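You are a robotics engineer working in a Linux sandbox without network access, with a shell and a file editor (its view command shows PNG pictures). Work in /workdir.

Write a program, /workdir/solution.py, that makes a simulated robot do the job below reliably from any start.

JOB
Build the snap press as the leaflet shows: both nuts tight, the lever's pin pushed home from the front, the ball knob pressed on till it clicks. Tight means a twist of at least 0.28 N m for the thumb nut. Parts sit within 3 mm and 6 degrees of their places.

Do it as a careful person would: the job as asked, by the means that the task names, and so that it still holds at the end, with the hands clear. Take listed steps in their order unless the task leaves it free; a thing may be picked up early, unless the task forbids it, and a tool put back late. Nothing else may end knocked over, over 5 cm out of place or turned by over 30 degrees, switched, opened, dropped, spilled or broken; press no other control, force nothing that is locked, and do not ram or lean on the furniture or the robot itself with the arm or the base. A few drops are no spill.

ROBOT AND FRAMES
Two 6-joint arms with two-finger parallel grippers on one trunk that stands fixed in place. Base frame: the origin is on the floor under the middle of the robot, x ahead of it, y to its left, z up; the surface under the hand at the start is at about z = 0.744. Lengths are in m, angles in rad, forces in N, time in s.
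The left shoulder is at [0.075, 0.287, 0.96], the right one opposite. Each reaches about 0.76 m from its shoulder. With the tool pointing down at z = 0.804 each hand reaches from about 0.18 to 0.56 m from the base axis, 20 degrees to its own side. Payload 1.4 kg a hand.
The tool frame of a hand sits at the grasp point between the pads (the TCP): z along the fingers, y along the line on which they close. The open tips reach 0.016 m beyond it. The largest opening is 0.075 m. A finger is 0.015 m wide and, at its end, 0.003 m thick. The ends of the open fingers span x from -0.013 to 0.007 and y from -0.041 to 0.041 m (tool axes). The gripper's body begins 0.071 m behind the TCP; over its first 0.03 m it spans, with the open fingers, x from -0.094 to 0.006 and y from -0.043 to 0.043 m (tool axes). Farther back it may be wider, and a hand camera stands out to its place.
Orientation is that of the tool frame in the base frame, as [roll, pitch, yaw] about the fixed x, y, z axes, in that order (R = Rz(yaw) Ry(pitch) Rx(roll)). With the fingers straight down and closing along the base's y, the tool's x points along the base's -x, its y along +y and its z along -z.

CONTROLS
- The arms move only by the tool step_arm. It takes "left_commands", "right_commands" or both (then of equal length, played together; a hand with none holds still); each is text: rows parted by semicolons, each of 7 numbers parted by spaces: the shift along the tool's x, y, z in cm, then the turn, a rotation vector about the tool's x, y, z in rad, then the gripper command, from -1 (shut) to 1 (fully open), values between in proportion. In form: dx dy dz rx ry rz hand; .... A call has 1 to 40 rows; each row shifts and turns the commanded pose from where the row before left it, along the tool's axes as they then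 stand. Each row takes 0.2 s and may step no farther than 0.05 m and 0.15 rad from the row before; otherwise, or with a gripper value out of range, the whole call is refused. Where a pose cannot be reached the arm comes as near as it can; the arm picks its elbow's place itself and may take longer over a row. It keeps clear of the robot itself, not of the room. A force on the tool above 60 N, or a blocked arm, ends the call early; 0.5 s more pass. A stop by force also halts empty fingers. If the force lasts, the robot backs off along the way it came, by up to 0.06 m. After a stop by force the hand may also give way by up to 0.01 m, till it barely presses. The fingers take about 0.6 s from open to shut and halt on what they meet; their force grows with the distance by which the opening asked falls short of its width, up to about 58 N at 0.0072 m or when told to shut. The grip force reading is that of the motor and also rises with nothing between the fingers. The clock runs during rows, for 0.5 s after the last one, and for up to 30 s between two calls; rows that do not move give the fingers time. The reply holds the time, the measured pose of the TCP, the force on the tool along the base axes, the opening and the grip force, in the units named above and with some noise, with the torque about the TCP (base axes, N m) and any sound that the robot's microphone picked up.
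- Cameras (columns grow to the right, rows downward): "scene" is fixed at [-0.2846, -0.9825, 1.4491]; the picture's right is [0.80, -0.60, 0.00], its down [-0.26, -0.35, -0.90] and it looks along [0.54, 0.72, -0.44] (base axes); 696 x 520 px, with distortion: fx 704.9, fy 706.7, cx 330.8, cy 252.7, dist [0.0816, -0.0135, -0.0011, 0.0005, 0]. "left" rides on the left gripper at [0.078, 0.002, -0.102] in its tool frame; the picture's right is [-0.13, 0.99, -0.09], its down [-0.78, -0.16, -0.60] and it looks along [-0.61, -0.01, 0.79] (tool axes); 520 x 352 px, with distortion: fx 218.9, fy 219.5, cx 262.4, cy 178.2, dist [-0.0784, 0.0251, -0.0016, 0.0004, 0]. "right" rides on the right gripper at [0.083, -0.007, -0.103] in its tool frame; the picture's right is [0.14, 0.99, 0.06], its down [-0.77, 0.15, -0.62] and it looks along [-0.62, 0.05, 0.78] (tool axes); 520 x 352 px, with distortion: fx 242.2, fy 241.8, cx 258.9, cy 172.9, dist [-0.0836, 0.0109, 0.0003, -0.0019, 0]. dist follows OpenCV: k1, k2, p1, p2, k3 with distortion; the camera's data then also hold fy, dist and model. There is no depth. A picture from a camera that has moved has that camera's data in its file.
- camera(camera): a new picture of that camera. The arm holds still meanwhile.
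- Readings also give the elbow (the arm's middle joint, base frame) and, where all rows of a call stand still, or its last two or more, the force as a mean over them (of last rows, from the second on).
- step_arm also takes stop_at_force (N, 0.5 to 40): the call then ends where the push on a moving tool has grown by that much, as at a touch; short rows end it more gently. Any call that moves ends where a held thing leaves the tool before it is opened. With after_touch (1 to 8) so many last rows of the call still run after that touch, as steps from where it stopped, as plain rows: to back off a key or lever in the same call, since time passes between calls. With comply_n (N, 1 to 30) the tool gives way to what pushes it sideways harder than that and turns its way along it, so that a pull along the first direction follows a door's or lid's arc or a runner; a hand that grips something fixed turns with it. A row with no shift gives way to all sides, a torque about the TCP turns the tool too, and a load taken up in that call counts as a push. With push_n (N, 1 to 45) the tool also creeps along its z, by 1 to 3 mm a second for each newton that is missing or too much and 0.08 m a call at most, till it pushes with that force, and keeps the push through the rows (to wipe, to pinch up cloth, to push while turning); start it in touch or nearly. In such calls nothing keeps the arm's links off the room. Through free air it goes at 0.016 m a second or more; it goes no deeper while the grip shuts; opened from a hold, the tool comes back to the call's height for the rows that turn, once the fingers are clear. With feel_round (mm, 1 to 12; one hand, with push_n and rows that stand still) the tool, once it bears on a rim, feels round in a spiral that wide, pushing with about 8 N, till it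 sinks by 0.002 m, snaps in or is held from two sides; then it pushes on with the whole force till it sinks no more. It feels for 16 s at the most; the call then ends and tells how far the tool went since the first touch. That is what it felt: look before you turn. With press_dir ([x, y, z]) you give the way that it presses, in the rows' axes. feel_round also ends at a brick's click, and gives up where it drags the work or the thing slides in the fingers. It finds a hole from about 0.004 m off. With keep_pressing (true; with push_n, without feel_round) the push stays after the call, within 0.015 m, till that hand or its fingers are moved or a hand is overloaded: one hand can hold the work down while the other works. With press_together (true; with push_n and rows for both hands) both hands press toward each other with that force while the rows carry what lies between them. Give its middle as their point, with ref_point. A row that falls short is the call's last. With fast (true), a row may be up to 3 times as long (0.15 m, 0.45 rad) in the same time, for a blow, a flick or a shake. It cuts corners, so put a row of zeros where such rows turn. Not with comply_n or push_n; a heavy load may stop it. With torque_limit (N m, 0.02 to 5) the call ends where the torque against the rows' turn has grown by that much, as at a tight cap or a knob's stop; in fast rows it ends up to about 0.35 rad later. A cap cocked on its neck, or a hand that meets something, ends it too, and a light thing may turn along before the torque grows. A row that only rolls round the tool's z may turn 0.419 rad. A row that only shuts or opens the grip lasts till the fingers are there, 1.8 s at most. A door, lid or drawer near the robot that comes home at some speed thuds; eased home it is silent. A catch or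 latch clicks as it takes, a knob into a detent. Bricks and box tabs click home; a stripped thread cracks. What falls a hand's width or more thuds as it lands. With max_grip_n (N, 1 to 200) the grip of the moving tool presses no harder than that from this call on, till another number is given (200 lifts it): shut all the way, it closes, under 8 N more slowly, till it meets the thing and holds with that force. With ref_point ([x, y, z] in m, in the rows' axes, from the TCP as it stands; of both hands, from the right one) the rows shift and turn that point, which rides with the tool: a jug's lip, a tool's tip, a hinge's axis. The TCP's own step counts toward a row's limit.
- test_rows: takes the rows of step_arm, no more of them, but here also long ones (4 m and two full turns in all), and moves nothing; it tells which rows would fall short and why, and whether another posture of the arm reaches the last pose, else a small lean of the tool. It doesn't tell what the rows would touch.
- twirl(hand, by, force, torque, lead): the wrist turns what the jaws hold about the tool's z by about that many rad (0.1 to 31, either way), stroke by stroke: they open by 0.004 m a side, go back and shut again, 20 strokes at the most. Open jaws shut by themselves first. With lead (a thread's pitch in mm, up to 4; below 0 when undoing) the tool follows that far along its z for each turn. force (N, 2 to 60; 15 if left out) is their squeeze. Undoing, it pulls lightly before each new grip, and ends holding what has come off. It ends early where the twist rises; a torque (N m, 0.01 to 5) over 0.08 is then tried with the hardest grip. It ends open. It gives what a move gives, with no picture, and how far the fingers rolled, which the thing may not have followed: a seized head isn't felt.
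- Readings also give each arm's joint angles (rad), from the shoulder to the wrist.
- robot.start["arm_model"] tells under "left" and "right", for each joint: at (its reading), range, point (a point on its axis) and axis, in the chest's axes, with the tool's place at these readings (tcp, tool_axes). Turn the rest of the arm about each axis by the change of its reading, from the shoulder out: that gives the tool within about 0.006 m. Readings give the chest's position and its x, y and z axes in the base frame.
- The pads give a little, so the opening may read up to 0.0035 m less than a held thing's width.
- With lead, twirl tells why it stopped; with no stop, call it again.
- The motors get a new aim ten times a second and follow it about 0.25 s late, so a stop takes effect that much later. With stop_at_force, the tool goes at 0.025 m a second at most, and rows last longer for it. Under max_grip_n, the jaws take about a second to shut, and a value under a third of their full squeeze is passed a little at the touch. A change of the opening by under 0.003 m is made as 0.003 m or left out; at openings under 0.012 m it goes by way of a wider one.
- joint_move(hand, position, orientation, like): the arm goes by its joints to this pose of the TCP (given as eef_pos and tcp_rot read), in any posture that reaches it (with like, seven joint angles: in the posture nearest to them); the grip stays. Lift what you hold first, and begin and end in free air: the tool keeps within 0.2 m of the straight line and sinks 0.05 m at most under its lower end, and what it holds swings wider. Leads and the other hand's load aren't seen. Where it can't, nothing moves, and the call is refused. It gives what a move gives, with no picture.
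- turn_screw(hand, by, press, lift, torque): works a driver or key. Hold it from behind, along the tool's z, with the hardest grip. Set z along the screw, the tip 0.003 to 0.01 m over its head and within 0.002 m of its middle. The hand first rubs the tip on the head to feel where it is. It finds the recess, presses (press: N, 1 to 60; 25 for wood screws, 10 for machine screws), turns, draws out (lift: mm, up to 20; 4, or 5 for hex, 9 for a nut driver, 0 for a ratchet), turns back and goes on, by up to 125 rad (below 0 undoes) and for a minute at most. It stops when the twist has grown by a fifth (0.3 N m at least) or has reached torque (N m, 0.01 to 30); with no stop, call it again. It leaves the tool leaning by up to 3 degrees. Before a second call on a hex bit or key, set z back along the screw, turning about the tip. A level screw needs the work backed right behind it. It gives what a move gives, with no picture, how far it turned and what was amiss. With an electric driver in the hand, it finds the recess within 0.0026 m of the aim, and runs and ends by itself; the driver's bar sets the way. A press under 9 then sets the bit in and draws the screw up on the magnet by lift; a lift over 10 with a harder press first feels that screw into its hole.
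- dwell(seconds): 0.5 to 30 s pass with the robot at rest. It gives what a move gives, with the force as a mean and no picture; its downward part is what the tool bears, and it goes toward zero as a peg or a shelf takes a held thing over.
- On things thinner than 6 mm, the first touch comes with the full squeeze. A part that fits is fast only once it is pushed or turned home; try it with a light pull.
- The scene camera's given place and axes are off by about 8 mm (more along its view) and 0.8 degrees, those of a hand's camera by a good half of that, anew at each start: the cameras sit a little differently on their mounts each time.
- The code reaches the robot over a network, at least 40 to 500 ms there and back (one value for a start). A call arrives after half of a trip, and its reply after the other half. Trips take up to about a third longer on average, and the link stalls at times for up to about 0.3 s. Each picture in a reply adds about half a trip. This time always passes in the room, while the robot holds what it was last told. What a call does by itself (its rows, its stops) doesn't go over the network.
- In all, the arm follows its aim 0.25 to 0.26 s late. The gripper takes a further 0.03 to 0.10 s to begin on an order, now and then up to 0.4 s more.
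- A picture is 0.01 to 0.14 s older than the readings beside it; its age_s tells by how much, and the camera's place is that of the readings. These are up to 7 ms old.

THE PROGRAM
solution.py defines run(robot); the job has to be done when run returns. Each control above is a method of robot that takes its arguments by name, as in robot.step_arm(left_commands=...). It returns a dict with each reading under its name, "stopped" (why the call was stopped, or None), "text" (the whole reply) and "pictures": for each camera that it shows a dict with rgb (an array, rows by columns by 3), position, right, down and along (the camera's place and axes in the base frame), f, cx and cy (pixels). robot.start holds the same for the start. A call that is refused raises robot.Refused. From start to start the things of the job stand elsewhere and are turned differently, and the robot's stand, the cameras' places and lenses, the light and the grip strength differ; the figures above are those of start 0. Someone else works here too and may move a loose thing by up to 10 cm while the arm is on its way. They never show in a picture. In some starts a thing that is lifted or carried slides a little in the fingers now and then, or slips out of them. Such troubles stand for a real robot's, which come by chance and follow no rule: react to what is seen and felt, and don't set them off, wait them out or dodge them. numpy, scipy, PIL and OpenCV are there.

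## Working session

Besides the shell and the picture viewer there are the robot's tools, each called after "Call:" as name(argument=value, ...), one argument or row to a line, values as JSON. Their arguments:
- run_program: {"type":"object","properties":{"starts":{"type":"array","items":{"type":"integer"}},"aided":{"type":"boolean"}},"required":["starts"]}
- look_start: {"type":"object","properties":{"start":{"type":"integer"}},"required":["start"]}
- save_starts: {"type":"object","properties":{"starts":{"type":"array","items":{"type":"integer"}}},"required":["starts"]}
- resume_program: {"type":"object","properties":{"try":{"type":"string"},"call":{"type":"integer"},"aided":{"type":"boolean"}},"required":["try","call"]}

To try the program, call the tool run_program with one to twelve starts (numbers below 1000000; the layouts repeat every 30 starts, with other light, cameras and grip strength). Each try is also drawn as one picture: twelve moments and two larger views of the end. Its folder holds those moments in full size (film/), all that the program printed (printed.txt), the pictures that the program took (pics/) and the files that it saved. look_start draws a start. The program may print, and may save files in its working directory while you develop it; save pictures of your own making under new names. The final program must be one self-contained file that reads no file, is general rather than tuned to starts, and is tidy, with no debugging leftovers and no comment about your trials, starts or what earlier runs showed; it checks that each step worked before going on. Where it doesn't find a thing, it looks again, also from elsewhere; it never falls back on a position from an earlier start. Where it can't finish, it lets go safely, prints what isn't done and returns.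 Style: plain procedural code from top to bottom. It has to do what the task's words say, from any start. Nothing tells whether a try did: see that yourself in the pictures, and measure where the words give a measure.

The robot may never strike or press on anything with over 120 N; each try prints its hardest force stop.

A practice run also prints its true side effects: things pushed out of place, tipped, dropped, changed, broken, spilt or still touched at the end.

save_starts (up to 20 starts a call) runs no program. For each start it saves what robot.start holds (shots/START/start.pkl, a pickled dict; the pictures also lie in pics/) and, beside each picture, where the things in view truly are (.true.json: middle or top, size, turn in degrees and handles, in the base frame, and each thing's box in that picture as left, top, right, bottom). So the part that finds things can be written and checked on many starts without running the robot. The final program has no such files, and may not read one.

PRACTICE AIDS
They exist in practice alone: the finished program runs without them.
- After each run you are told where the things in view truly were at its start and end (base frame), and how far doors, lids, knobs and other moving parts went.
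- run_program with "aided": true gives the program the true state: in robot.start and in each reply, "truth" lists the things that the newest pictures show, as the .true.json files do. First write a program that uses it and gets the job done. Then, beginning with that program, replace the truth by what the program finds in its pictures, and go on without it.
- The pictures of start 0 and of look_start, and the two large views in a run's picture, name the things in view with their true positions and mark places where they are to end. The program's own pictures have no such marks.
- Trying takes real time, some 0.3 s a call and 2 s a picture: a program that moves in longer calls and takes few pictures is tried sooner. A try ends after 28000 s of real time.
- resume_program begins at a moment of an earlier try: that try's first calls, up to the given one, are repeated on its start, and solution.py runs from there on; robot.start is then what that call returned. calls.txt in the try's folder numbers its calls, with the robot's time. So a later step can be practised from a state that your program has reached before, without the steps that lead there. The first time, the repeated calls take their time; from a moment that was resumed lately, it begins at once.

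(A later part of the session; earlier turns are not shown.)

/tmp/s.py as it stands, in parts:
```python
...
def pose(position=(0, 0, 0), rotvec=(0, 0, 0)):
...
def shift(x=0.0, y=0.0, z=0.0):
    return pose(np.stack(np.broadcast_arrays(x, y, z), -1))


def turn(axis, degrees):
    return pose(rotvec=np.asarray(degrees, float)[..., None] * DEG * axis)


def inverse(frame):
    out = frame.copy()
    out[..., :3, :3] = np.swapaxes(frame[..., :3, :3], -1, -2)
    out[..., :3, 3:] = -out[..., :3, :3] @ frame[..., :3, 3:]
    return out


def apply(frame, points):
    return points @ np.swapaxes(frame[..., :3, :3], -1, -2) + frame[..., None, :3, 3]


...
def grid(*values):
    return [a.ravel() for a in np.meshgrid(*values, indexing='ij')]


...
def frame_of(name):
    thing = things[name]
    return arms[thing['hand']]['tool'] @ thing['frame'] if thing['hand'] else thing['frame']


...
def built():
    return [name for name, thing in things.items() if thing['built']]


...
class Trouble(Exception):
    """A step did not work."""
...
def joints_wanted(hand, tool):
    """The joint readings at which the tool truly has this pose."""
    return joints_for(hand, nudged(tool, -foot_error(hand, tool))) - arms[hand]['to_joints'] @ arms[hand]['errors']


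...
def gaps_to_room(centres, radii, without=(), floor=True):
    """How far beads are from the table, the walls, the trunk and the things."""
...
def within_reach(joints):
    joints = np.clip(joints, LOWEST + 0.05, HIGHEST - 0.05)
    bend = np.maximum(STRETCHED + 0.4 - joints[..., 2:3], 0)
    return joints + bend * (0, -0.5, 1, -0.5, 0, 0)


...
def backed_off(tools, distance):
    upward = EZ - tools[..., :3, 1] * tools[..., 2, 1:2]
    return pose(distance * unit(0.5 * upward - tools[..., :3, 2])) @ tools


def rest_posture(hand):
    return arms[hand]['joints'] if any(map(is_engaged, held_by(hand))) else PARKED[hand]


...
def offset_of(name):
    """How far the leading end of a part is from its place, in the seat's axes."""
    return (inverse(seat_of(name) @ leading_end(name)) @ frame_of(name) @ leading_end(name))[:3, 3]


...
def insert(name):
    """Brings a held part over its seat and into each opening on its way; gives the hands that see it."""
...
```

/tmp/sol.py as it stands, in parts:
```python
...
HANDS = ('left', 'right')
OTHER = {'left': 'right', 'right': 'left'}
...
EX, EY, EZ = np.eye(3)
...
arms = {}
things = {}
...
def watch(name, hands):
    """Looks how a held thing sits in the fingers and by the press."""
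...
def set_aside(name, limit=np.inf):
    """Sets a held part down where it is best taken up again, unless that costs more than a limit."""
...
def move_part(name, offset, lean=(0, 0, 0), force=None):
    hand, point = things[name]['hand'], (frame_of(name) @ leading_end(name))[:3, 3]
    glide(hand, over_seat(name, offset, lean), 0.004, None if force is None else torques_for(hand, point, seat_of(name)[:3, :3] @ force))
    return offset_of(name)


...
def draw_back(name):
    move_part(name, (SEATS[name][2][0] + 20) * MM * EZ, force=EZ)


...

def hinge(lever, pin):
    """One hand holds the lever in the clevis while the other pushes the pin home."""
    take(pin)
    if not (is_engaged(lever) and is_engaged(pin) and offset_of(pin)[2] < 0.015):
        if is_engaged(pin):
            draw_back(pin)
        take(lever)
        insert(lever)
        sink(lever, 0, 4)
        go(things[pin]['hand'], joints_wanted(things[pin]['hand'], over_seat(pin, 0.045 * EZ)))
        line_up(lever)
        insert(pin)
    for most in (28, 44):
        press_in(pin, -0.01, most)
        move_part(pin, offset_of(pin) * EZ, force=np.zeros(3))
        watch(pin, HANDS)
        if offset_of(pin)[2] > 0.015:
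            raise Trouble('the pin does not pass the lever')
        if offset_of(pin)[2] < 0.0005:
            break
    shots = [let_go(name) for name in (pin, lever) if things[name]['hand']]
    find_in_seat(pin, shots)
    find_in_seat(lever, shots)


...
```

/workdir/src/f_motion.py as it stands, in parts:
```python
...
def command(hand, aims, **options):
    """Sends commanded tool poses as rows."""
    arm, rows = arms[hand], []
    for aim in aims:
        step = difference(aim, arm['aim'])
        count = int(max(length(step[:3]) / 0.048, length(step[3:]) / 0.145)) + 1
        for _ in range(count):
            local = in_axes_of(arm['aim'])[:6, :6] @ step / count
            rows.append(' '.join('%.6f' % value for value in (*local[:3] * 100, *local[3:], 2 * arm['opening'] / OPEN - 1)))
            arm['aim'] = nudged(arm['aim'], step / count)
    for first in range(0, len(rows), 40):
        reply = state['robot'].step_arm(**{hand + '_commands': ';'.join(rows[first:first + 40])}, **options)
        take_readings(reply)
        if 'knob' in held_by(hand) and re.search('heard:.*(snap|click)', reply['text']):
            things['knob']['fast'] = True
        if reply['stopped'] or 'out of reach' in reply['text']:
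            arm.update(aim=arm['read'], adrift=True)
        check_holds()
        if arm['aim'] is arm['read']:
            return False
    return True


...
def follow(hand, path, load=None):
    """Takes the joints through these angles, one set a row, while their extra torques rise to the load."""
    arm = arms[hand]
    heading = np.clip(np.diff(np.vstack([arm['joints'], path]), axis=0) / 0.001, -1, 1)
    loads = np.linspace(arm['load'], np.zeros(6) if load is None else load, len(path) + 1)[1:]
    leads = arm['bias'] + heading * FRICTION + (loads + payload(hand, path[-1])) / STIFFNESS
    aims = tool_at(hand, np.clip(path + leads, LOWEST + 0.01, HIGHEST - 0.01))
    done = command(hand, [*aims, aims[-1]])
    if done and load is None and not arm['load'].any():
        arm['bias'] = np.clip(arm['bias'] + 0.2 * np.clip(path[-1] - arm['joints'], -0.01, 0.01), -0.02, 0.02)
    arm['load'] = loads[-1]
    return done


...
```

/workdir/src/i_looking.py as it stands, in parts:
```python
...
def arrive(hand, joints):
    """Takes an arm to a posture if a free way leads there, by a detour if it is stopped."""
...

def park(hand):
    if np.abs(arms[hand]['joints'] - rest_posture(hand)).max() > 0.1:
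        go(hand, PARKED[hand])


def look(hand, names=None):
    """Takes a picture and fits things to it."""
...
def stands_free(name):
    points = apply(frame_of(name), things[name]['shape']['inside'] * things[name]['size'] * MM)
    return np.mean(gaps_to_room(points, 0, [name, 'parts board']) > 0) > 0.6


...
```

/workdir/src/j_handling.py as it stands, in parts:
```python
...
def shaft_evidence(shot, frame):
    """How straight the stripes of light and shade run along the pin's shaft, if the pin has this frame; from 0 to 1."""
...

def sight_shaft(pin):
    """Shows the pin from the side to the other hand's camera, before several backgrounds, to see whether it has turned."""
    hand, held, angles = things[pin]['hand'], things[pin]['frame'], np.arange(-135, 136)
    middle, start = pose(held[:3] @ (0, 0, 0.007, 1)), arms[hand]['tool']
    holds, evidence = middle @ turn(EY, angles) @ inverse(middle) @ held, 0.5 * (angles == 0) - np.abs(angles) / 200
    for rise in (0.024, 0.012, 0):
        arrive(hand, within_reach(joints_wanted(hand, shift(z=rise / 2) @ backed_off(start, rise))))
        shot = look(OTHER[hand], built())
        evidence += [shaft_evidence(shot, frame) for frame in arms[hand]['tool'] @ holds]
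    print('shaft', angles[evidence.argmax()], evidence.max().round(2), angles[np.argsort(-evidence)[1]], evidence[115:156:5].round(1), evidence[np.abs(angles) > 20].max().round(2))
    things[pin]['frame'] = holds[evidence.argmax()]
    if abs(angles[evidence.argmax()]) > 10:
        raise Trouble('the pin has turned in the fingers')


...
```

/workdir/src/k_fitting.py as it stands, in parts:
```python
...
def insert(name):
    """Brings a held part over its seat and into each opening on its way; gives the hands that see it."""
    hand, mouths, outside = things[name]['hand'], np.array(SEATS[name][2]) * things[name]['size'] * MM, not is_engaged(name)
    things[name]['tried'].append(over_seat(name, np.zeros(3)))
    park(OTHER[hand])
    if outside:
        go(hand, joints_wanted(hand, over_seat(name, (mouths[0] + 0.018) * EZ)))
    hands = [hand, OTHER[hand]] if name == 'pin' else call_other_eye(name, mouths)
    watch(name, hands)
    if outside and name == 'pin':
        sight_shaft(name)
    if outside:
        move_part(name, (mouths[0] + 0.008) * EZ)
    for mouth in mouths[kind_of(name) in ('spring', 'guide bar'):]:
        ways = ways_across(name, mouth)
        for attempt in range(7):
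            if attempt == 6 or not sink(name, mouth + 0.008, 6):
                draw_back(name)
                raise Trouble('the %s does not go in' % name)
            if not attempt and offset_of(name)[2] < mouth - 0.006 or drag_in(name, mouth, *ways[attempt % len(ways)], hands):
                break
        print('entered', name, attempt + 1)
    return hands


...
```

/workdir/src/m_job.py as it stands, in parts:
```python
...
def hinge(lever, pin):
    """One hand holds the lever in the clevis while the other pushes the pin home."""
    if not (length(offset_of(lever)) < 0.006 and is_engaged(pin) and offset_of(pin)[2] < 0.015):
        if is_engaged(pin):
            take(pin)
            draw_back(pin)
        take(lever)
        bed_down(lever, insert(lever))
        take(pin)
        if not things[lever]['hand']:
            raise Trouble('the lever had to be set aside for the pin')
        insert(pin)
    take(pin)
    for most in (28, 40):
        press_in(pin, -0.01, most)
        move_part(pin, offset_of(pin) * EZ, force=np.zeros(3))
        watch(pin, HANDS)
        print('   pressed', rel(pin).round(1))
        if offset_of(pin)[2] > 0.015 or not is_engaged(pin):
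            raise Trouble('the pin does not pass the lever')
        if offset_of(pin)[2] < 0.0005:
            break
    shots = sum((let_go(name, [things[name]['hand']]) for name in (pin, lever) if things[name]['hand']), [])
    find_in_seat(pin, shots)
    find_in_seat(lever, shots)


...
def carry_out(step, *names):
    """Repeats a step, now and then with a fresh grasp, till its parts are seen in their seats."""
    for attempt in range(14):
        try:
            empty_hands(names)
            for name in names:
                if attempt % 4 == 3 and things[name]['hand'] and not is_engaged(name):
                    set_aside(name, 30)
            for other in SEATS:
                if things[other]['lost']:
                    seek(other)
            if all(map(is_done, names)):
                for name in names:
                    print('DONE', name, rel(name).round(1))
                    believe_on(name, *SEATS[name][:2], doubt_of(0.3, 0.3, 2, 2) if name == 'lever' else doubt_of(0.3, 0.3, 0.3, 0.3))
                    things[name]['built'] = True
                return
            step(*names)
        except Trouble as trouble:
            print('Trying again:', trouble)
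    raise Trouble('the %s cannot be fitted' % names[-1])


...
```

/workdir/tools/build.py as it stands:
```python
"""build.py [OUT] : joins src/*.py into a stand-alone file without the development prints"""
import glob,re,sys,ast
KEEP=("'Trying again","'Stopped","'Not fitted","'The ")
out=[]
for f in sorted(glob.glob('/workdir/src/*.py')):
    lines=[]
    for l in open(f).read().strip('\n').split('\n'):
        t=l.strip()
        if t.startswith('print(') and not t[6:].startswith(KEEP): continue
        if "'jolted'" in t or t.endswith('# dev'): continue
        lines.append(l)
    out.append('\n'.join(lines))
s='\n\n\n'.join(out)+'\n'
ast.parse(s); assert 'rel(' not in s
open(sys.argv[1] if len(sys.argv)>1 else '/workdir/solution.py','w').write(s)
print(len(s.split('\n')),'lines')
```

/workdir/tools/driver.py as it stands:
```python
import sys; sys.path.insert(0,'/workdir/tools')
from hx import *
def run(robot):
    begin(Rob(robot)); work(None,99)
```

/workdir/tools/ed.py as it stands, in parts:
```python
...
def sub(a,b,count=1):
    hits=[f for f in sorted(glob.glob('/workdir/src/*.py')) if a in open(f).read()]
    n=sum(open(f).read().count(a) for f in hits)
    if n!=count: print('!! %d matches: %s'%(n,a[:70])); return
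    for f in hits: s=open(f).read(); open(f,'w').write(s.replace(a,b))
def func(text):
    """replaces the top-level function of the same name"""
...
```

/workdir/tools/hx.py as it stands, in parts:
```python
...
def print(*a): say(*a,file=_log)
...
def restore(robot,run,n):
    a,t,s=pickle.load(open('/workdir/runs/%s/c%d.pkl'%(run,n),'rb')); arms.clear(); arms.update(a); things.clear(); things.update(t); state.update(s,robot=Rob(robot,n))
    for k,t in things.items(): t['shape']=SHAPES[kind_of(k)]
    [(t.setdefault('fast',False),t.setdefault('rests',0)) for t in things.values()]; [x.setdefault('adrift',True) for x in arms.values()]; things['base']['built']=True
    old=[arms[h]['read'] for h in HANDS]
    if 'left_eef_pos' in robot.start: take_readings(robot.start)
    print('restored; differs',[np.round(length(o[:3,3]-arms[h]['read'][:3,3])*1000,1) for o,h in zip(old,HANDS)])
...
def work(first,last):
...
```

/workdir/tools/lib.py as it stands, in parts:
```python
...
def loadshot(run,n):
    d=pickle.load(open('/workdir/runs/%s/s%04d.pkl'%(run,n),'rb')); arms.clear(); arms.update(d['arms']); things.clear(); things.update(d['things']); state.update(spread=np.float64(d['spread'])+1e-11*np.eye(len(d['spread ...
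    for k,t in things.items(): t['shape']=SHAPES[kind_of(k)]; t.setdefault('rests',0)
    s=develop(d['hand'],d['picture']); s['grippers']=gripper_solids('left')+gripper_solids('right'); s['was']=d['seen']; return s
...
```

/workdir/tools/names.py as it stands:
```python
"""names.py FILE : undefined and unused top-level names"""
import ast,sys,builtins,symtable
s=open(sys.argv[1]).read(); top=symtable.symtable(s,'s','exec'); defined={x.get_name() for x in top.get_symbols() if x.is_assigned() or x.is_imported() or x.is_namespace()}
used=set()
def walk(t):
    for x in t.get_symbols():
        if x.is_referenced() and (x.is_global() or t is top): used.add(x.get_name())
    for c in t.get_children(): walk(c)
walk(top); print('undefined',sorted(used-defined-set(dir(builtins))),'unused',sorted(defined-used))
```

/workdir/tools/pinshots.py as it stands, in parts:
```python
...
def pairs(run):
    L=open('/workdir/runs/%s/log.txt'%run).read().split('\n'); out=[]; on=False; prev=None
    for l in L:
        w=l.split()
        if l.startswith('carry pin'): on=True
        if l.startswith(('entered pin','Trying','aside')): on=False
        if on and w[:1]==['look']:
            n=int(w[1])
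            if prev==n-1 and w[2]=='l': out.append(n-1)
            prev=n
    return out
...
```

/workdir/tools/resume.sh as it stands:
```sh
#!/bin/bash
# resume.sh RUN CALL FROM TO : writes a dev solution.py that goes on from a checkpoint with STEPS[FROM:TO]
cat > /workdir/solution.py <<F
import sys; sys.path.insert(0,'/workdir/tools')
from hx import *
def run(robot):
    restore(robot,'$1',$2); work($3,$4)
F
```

```bash
cd /workdir/tools; cat ed.py; python - <<'E'
from ed import *
sub("""        if reply['stopped'] or 'out of reach' in reply['text']:
            arm.update(aim=arm['read'], adrift=True)
""","""        # A stop sets the commanded pose of both arms to the measured one.
        for halted in arms.values() if reply['stopped'] else [arm] * ('out of reach' in reply['text']):
            halted.update(aim=halted['read'], load=np.zeros(6), adrift=True)
""")
sub("    arm['load'] = loads[-1]\n","    arm['load'] = loads[-1] * done\n")
sub("""def park(hand):
    if np.abs(arms[hand]['joints'] - rest_posture(hand)).max() > 0.1:
        go(hand, PARKED[hand])
""","""def at_rest(hand):
    return np.abs(arms[hand]['joints'] - rest_posture(hand)).max() < 0.1


def park(hand):
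    \"\"\"Takes an arm to its rest; the other arm goes first if it is in the way.\"\"\"
    if not at_rest(hand) and not arrive(hand, PARKED[hand]):
        if not at_rest(OTHER[hand]):
            go(OTHER[hand], PARKED[OTHER[hand]])
        go(hand, PARKED[hand])
""")
sub("""    return np.mean(gaps_to_room(points, 0, [name, 'parts board']) > 0) > 0.6
""","""    on_table = apply(inverse(frame_of('base')), points)[:, 0].mean() > TABLE_FRONT - 0.025
    return on_table and np.mean(gaps_to_room(points, 0, [name, 'parts board']) > 0) > 0.6
""")
sub("for most in (28, 40):","for most in (28, 34):")
sub("        if offset_of(pin)[2] < 0.0005:","        if offset_of(pin)[2] < 0.0012:")
func('''def sight_shaft(pin):
    """Shows the pin from the side to the other hand's camera, before several backgrounds, to see whether it has turned."""
    hand, held, (angles, heights) = things[pin]['hand'], things[pin]['frame'], grid(np.arange(-135, 136), (0.013, 0.007))
    pivots, start = pose(apply(held, np.outer(heights, EZ))), arms[hand]['tool']
    holds, evidence = pivots @ turn(EY, angles) @ inverse(pivots) @ held, 0.5 * (angles == 0) - np.abs(angles) / 200
    for rise in (0.024, 0.012, 0):
        arrive(hand, within_reach(joints_wanted(hand, shift(z=rise / 2) @ backed_off(start, rise))))
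        shot = look(OTHER[hand], built())
        evidence += [shaft_evidence(shot, frame) for frame in arms[hand]['tool'] @ holds]
    print('shaft', angles[evidence.argmax()], heights[evidence.argmax()], evidence.max().round(2), angles[np.argsort(-evidence)[2]], evidence[(heights > 0.01) & (angles % 5 == 0) & (np.abs(angles) < 21)].round(1), evidence[np.abs(angles) > 20].max().round(2))
    things[pin]['frame'] = holds[evidence.argmax()]
    if abs(angles[evidence.argmax()]) > 10:
        raise Trouble('the pin has turned in the fingers')
''')
E
grep -n "def grid" -A4 ../src/*.py; grep -n "def inverse" -A6 ../src/*.py; grep -h "shaft" ../runs/048_start76/log.txt | cut -c1-150; grep -B4 "shaft" ../runs/048_start76/log.txt | grep look | cut -c1-20 | tr '\n' ' '
```

```text
import glob
def sub(a,b,count=1):
    hits=[f for f in sorted(glob.glob('/workdir/src/*.py')) if a in open(f).read()]
    n=sum(open(f).read().count(a) for f in hits)
    if n!=count: print('!! %d matches: %s'%(n,a[:70])); return
    for f in hits: s=open(f).read(); open(f,'w').write(s.replace(a,b))
def func(text):
    """replaces the top-level function of the same name"""
    import re
    text=text.strip('\n')+'\n\n\n'; name=re.match(r'def (\w+)',text).group(1)
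    for f in sorted(glob.glob('/workdir/src/*.py')):
        s=open(f).read(); m=re.search(r'^def %s\(.*?(?=^\S|\Z)'%name,s,re.S|re.M)
        if m: open(f,'w').write(s[:m.start()]+text+s[m.end():]); return
    print('!! no function',name)
../src/a_geometry.py:77:def grid(*values):
../src/a_geometry.py-78-    return [a.ravel() for a in np.meshgrid(*values, indexing='ij')]
../src/a_geometry.py-79-
../src/a_geometry.py-80-
../src/a_geometry.py-81-def best_apart(merit, marks, count):
../src/a_geometry.py:42:def inverse(frame):
../src/a_geometry.py-43-    out = frame.copy()
../src/a_geometry.py-44-    out[..., :3, :3] = np.swapaxes(frame[..., :3, :3], -1, -2)
../src/a_geometry.py-45-    out[..., :3, 3:] = -out[..., :3, :3] @ frame[..., :3, 3:]
../src/a_geometry.py-46-    return out
../src/a_geometry.py-47-
../src/a_geometry.py-48-
shaft 27 1.29 24 [-0.   0.   0.   0.1  0.7  0.4  0.6  0.6  0.6] 1.29
shaft 0 2.65 -4 [0.7 1.1 1.9 2.4 2.6 1.8 1.3 0.8 0.7] 1.59
shaft -114 1.62 -113 [0.2 0.3 0.4 0.5 1.1 0.8 0.7 0.6 0.4] 1.62
shaft 0 2.14 -4 [1.5 1.6 1.7 1.7 2.1 1.5 1.5 1.4 1.3] 1.52
   look 829 l he72 s    look 831 l he73 s    look 833 l he75 s    look 835 l he76 s    look 847 l he78 s    look 849 l he77 s    look 851 l he77 s    look 853 l he76 s    look 941 l he78 s    look 943 l he76 s    look 945 l he77 s    look 947 l he77 s    look 999 l he69 s    look 1001 l he71     look 1003 l he74     look 1005 l he75  
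```

```bash
cd /workdir/tools; grep -n "def loadshot" -A10 lib.py; python - <<'E'
from lib import *
for ns in ((831,833,835),(849,851,853),(943,945,947),(1001,1003,1005)):
    ev=0
    for n in ns:
        s=loadshot('048_start76',n)
        if n==ns[0]: held=things['pin']['frame']
        angles,heights=grid(np.arange(-135,136),(0.019,0.013,0.007))
        piv=pose(apply(held,np.outer(heights,EZ))); holds=piv@turn(EY,angles)@inverse(piv)@held
        ev=ev+np.array([shaft_evidence(s,f) for f in arms['right']['tool']@holds])
    for h in (0.019,0.013,0.007):
        m=heights==h; k=ev[m].argmax(); print(ns,h,angles[m][k],ev[m][k].round(2),ev[m][135-30:135+35:5].round(1))
E
```

```text
43:def loadshot(run,n):
44-    d=pickle.load(open('/workdir/runs/%s/s%04d.pkl'%(run,n),'rb')); arms.clear(); arms.update(d['arms']); things.clear(); things.update(d['things']); state.update(spread=np.float64(d['spread'])+1e-11*np.eye(len(d['spread'])),readings=d['readings'])
45-    for k,t in things.items(): t['shape']=SHAPES[kind_of(k)]; t.setdefault('rests',0)
46-    s=develop(d['hand'],d['picture']); s['grippers']=gripper_solids('left')+gripper_solids('right'); s['was']=d['seen']; return s
47-def replay(run,c,ns):
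48-    """loads checkpoint c and gives the saved shots ns with cameras by that belief"""
49-    D=[pickle.load(open(f,'rb')) for f in sorted(glob.glob('/workdir/runs/%s/s0*.pkl'%run)+glob.glob('/workdir/runs/%s/s1*.pkl'%run)) if int(f[-8:-4]) in ns]
50-    ckpt(run,c); out=[]; now=state['readings']
51-    for d in D: take_readings(d['readings']); out.append(develop(d['hand'],d['picture']))
52-    take_readings(now); refit(out,['base']); return out
53-def dots(s,names,k=.6):
(831, 833, 835) 0.019 25 2.23 [0.  0.1 0.  0.  0.1 0.1 0.2 0.5 0.6 1.4 1.8 2.2 1.5]
(831, 833, 835) 0.013 26 1.92 [0.1 0.  0.  0.1 0.1 0.1 0.2 0.5 0.6 0.7 1.5 1.8 1.7]
(831, 833, 835) 0.007 31 1.43 [0.  0.  0.1 0.1 0.1 0.1 0.2 0.4 0.7 0.7 0.7 1.4 1.4]
(849, 851, 853) 0.019 -5 2.38 [0.4 0.5 0.4 1.1 1.9 2.4 2.2 1.9 1.3 1.4 1.3 1.  0.9]
(849, 851, 853) 0.013 -5 2.38 [0.2 0.3 0.6 1.2 1.9 2.4 2.2 1.9 1.3 1.3 1.3 1.2 1. ]
(849, 851, 853) 0.007 -5 2.38 [0.3 0.4 0.8 1.2 2.  2.4 2.2 1.8 1.4 0.9 0.8 1.  1. ]
(943, 945, 947) 0.019 -103 1.46 [0.  0.  0.  0.  0.3 0.5 0.6 0.9 0.8 0.8 0.6 0.4 0.8]
(943, 945, 947) 0.013 -108 1.67 [0.  0.  0.  0.3 0.4 0.5 0.6 0.9 0.9 0.7 0.7 0.5 0.3]
(943, 945, 947) 0.007 -114 2.18 [0.1 0.2 0.3 0.3 0.4 0.5 0.6 0.9 0.8 0.7 0.5 0.5 0.5]
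(1001, 1003, 1005) 0.019 -18 2.08 [1.2 1.5 2.1 2.  1.9 1.8 1.6 1.5 1.5 1.4 1.3 1.3 1.2]
(1001, 1003, 1005) 0.013 -23 1.92 [1.4 1.8 1.9 1.8 1.8 1.7 1.6 1.6 1.5 1.5 1.4 1.3 1.2]
(1001, 1003, 1005) 0.007 -11 1.78 [1.5 1.6 1.6 1.7 1.7 1.7 1.6 1.6 1.5 1.5 1.4 1.3 1.2]
```

```bash
cd /workdir; for f in runs/04[0-8]_start*/log.txt; do echo $(basename $(dirname $f)|sed 's/_start/:/') $(grep -E 'entered pin|pin does not|pin has turned|pin slipped|aside pin|pin is not|missed the pin' $f | sed 's/Trying again: //; s/entered pin /e/; s/the pin //; s/does not go in/NO/; s/has turned in the fingers/TURN/; s/does not pass the lever/PASS/' | tr '\n' ','); done | tr '\n' ';' ; echo; grep -h 'has turned' runs/04[0-5]_start*/log.txt | sort | uniq -c; grep -n "STIFFNESS =\|FRICTION =" src/*.py
```

```text
040:30;040:35 e1,;040:37;040:39 e1,;040:40;040:43 e1,;040:44 e1,;040:45 e1,;040:46 NO,e3,;040:49;040:50 aside pin 1000,aside pin 3.5,e1,;040:53 e1,the fingers missed the pin,;041:30 e2,;041:37 e1,;041:40 e1,;041:48 e1,;041:49 e1,;041:52 e1,;041:54 e1,;041:56 slipped out,e1,;041:57 e1,;041:58 e1,;041:64 e1,;041:66 slipped out,aside pin 3.9,slipped out,aside pin 4.3,e1,;043:63 e1,;043:65 e1,;043:67 e1,;043:68 is not where it was,aside pin 1000,e6,PASS,aside pin 1000,e2,;043:69 is not where it was,e1,;043:70 TURN,aside pin 1000,aside pin 1000,aside pin 1000,aside pin 1000,aside pin 1000,aside pin 1000,aside pin 1000,aside pin 1000,aside pin 1000,aside pin 1000,aside pin 1000,aside pin 1000,;043:71 e1,;043:72 e1,;043:73;043:74 aside pin 1000,e1,;043:75 aside pin 1000,aside pin 1000,aside pin 1000,aside pin 1000,aside pin 1000,aside pin 1000,aside pin 1000,aside pin 1000,aside pin 1000,aside pin 1000,aside pin 1000,aside pin 1000,aside pin 1000,aside pin 1000,aside pin 1000,;043:79 is not where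 it was,aside pin 1000,is not to be seen,;044:74 e1,;045:100 e1,;045:103 e2,aside pin 1000,aside pin 1000,TURN,e1,;045:105 e1,;045:109 e1,;045:76 TURN,aside pin 1000,e1,PASS,e2,;045:77 e2,;045:78 e2,;045:80 e1,;045:81 e1,;045:82 aside pin 1000,aside pin 4.7,e1,;045:83 TURN,TURN,aside pin 1000,TURN,aside pin 1000,e1,;045:98 TURN,TURN,TURN,aside pin 1000,TURN,e2,PASS,aside pin 1000,the fingers missed the pin,aside pin 1000,e1,;046:81;047:81;048:76 TURN,NO,TURN,aside pin 4.8,e1,;
      1 Trying again: the knob has turned in the fingers
      2 Trying again: the lever has turned in the fingers
      3 Trying again: the nut 1 has turned in the fingers
      2 Trying again: the nut 2 has turned in the fingers
     10 Trying again: the pin has turned in the fingers
      2 Trying again: the spring 2 has turned in the fingers
src/a_geometry.py:104:STIFFNESS = np.array([80, 80, 80, 10, 10, 10])
src/a_geometry.py:105:FRICTION = np.array([0.0055, 0.011, 0.008, 0.004, 0.004, 0.006])
```

```bash
cd /workdir/tools; grep -n "def spokes" -A5 ../src/*.py; grep -n "^ROUND\|^TWO_WAYS" ../src/*.py; python - <<'E'
from ed import *
sub("def sight_shaft(pin):","def has_turned(pin):")
func('''def has_turned(pin):
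    """Shows the pin from the side to the other hand's camera, before several backgrounds, to see whether it has turned."""
    hand, held, angles = things[pin]['hand'], things[pin]['frame'], np.r_[0, np.arange(11, 136), -np.arange(11, 136)]
    middle, start = pose(held[:3] @ (0, 0, 0.007, 1)), arms[hand]['tool']
    holds, evidence = middle @ turn(EY, angles) @ inverse(middle) @ held, 0.65 * (angles == 0) - np.abs(angles) / 200
    for rise in (0.024, 0.012, 0):
        arrive(hand, within_reach(joints_wanted(hand, shift(z=rise / 2) @ backed_off(start, rise))))
        shot = look(OTHER[hand], built())
        evidence += [shaft_evidence(shot, frame) for frame in arms[hand]['tool'] @ holds]
    print('shaft', angles[evidence.argmax()], evidence[0].round(2), evidence[1:].max().round(2), angles[1 + evidence[1:].argmax()])
    things[pin]['frame'] = holds[evidence.argmax()]
    return evidence.argmax() > 0
''')
sub("""    if outside and name == 'pin':
        sight_shaft(name)
""","""    if outside and name == 'pin' and has_turned(name):
        set_aside(name)
        raise Trouble('the pin has turned in the fingers')
""")
sub('''def hinge(lever, pin):
''','''def is_guided(pin):
    """Whether the pin keeps its place while it is nudged to every side."""
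    depth = offset_of(pin) * EZ
    places = [move_part(pin, depth, force=2 * push)[:2] for push in (EX, -EX, EY, -EY, np.zeros(3))]
    print('   guided', (np.ptp(places, axis=0) * 1000).round(1))
    return np.ptp(places, axis=0).max() < 0.009


def hinge(lever, pin):
''')
sub("""        move_part(pin, offset_of(pin) * EZ, force=np.zeros(3))
        watch(pin, HANDS)
""","""        move_part(pin, offset_of(pin) * EZ, force=np.zeros(3))
        if not is_guided(pin):
            draw_back(pin)
            raise Trouble('the pin is beside its hole')
        watch(pin, HANDS)
""")
E
cd ..
python tools/build.py /tmp/sol.py; python tools/names.py /tmp/sol.py; tools/resume.sh 045_start76 773 10 12; cat solution.py
```

```text
../src/b_shapes.py:18:def spokes(radius, axis):
../src/b_shapes.py-19-    angles = np.linspace(0, 360, int(12 + 2.5 * radius), endpoint=False)
../src/b_shapes.py-20-    return apply(turn(axis, angles), np.roll(axis, 1)[None])[:, 0]
../src/b_shapes.py-21-
../src/b_shapes.py-22-
../src/b_shapes.py-23-def prism(corners):
../src/h_grasps.py:4:ROUND = turn(EZ, np.arange(0, 360, 15))
../src/h_grasps.py:5:TWO_WAYS = turn(EZ, [0, 180])
2278 lines
undefined [] unused ['run', 'set_in']
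import sys; sys.path.insert(0,'/workdir/tools')
from hx import *
def run(robot):
    restore(robot,'045_start76',773); work(10,12)
```

```bash
cd /workdir; cat > solution.py <<'E'
import sys; sys.path.insert(0,'/workdir/tools')
from hx import *
_h=lib.has_turned
def h(pin):
    print('FREE'); lib.is_guided(pin); return _h(pin)
lib.has_turned=h
def run(robot):
    restore(robot,'045_start76',773); work(10,12)
E
```

```text
(no output)
```

Call:
resume_program(
  try="045_start76",
  call=773,
)

```text
start 76: the program ran to its end; ended at 1557 s after 159 calls; force stops 0; side effects: none; picture: runs/049_start76/film.png
truly, at the start (base frame, m): die table middle [0.665, 0.318, 0.752], turned -22.0 degrees; edge fence middle [0.49, -0.409, 0.758], turned 74.0 degrees; lower die middle [0.497, -0.179, 0.779], turned -158.0 degrees; return spring middle [0.425, -0.152, 0.793], turned -100.0 degrees; return spring middle [0.407, -0.26, 0.793], turned -100.0 degrees; guide bar middle [0.356, 0.258, 0.768], turned 93.0 degrees; ram middle [0.504, -0.292, 0.797], turned -127.0 degrees; press head middle [0.473, 0.397, 0.782], turned -100.0 degrees; press lever middle [0.41, 0.278, 0.771], turned 86.0 degrees; pivot pin middle [0.501, -0.236, 0.774], turned -54.0 degrees; thumb nut middle [0.416, -0.206, 0.775], turned -41.0 degrees; thumb nut middle [0.397, -0.313, 0.775], turned 111.0 degrees; ball knob middle [0.34, -0.132, 0.76], turned -83.0 degrees; cone spring middle [0.375, -0.535, 0.775], turned -114.0 degrees; tension disc middle [0.396, -0.487, 0.769], turned -114.0 degrees; tension nut middle [0.426, -0.558, 0.773], turned -114.0 degrees
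truly, at the end (base frame, m): die table middle [0.449, -0.004, 0.769], turned -93.0 degrees; lower die middle [0.449, -0.003, 0.775], turned -173.0 degrees; return spring middle [0.446, -0.071, 0.787], turned 95.0 degrees; return spring middle [0.453, 0.064, 0.787], turned -58.0 degrees; guide bar middle [0.45, -0.004, 0.817], turned 87.0 degrees; ram middle [0.449, -0.003, 0.84], turned -79.0 degrees; press head middle [0.449, -0.004, 0.875], turned -93.0 degrees; press lever middle [0.451, 0.045, 0.89], turned 87.0 degrees; pivot pin middle [0.442, -0.027, 0.893], turned 87.0 degrees; thumb nut middle [0.453, 0.064, 0.866], turned 85.0 degrees; thumb nut middle [0.446, -0.072, 0.866], turned -87.0 degrees; ball knob middle [0.455, 0.122, 0.887], turned -6.0 degrees; parts board middle [0.406, 0.267, 0.753], turned -89.0 degrees; tension disc middle [0.396, -0.487, 0.769], turned -114.0 degrees; peg board middle [0.411, -0.233, 0.759], turned -100.0 degrees; cone spring middle [0.375, -0.535, 0.775], turned -114.0 degrees
BUILT
363
```

```bash
cd /workdir; grep -v '^       \[' runs/049_start76/log.txt | awk '/look/{l=$2;next}{print l,$0}' | cut -c1-130; grep -B5 guided runs/049_start76/log.txt | sed 's/  */ /g'
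```

```text
 restored; differs [np.float64(0.2), np.float64(0.2)]
 CHECKPOINT 773 10 pin t=1322
 pick lever left 2.4 skew 0
784 grip lever left w 9.7 9.2 s 0.969 [1.5 1.5 0.7]
788 carry lever 0.6
797 entered lever 1
807    place [ 0.8  1.7  0.5 -0.6  0.9  0.3]
811 find_near pin [0.06 0.   0.08 0.08 0.   0.09 0.1 ] [ 0.502 -0.231  0.779] [0. 0. 1.]
811 confirm pin [0.47 0.64] [-111.6 -203.7  -72.9   20.9   87.7   22.4]
813 confirm pin [0.59] [-111.7 -205.1  -73.    21.5   88.1   21.8]
813 pick pin right 1.1 skew 0
821 grip pin right w 17.0 15.9 s 0.969 [ 0.4 -0.4  0.3]
826 carry pin 0.5
829 FREE
829    guided [23.1 27.3]
840 shaft 0 3.47 1.3 11
845 entered pin 1
845    guided [0.8 1.3]
880    pressed [-0.2  0.2  0.5  0.1 -0.2 -0.3]
888 confirm pin [0.5  0.74] [ 0.2 -0.4  1.6 -0.4  0.2  0.1]
888 confirm lever [0.73 0.71] [-0.1  0.3  0.2 -0.5 -0.8  0.4]
888 DONE lever [-0.1  0.3  0.2 -0.5 -0.8  0.4]
888 DONE pin [ 0.1 -0.4  1.6 -0.4  0.2  0.1]
888 CHECKPOINT 888 11 knob t=1482
888 pick knob left 0.8 skew 0
897 grip knob left w 32.2 32.1 s 0.968 [-0.   0.6  0.1]
901 carry knob 0.3
911 entered knob 1
911    [922]  heard: snap
925    swing -0.5
930 confirm knob [0.82 0.82] [ 0.  -0.2  0.3 -1.6 -2.3 -0.2]
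930 DONE knob [ 0.  -0.2  0.3 -1.6 -2.3 -0.2]
930 BUILT
930 CHECKPOINT 932 end t=1557
 [-0. -0. 46.2] [2. 0. 0.] [ 7.9 1.9 43.5] [-0.2 -1. -1.2] [ 0.1 -0.8 -1.5]
 [-0. -0. 46.2] [-2. -0. -0.] [-15.2 -4.2 52.5] [1.1 2.5 2. ] [ 0.4 -0.8 0. ]
 [-0. -0. 46.2] [0. 2. 0.] [ 0.9 15.2 47.8] [ 2.4 0.8 -2.2] [ 0.3 0.4 -0.4]
 [-0. -0. 46.2] [-0. -2. -0.] [ -6.6 -12.1 48.2] [-1.1 0.9 2.8] [ 0.6 0.2 -0.4]
 [-0. -0. 46.2] [0. 0. 0.] [-4.3 -1.1 48.9] [0.3 0.8 1. ] [ 0. 0.7 -0.8]
 guided [23.1 27.3]
--
 [0. 0. 0.2] [2. 0. 0.] [0.6 0.7 0. ] [ 0.2 -0.2 -0.6] [-1.4 -0.1 -0.6]
 [0. 0. 0.2] [-2. -0. -0.] [ 0.7 -0.4 -0.8] [ 0.2 -0.2 -0.4] [-1.6 0.4 1.7]
 [0. 0. 0.2] [0. 2. 0.] [-0.1 0.9 0.1] [ 0.4 -0.1 -0.2] [-2. -2.2 2.3]
 [0. 0. 0.2] [-0. -2. -0.] [ 0.3 0.7 -0. ] [ 0.2 -0.2 -0.2] [-0.9 1.6 0.4]
 [0. 0. 0.2] [0. 0. 0.] [0.2 0.3 0.1] [ 0. -0.2 -0.2] [ 0.3 1.6 -0.2]
 guided [0.8 1.3]
```

```bash
cd /workdir; cp tools/driver.py solution.py; rm -rf /tmp/src_050; cp -r src /tmp/src_050; du -sh runs; df -h /workdir | tail -1
```

```text
19G	runs
/dev/vda        252G   20G   62G  25% /
```

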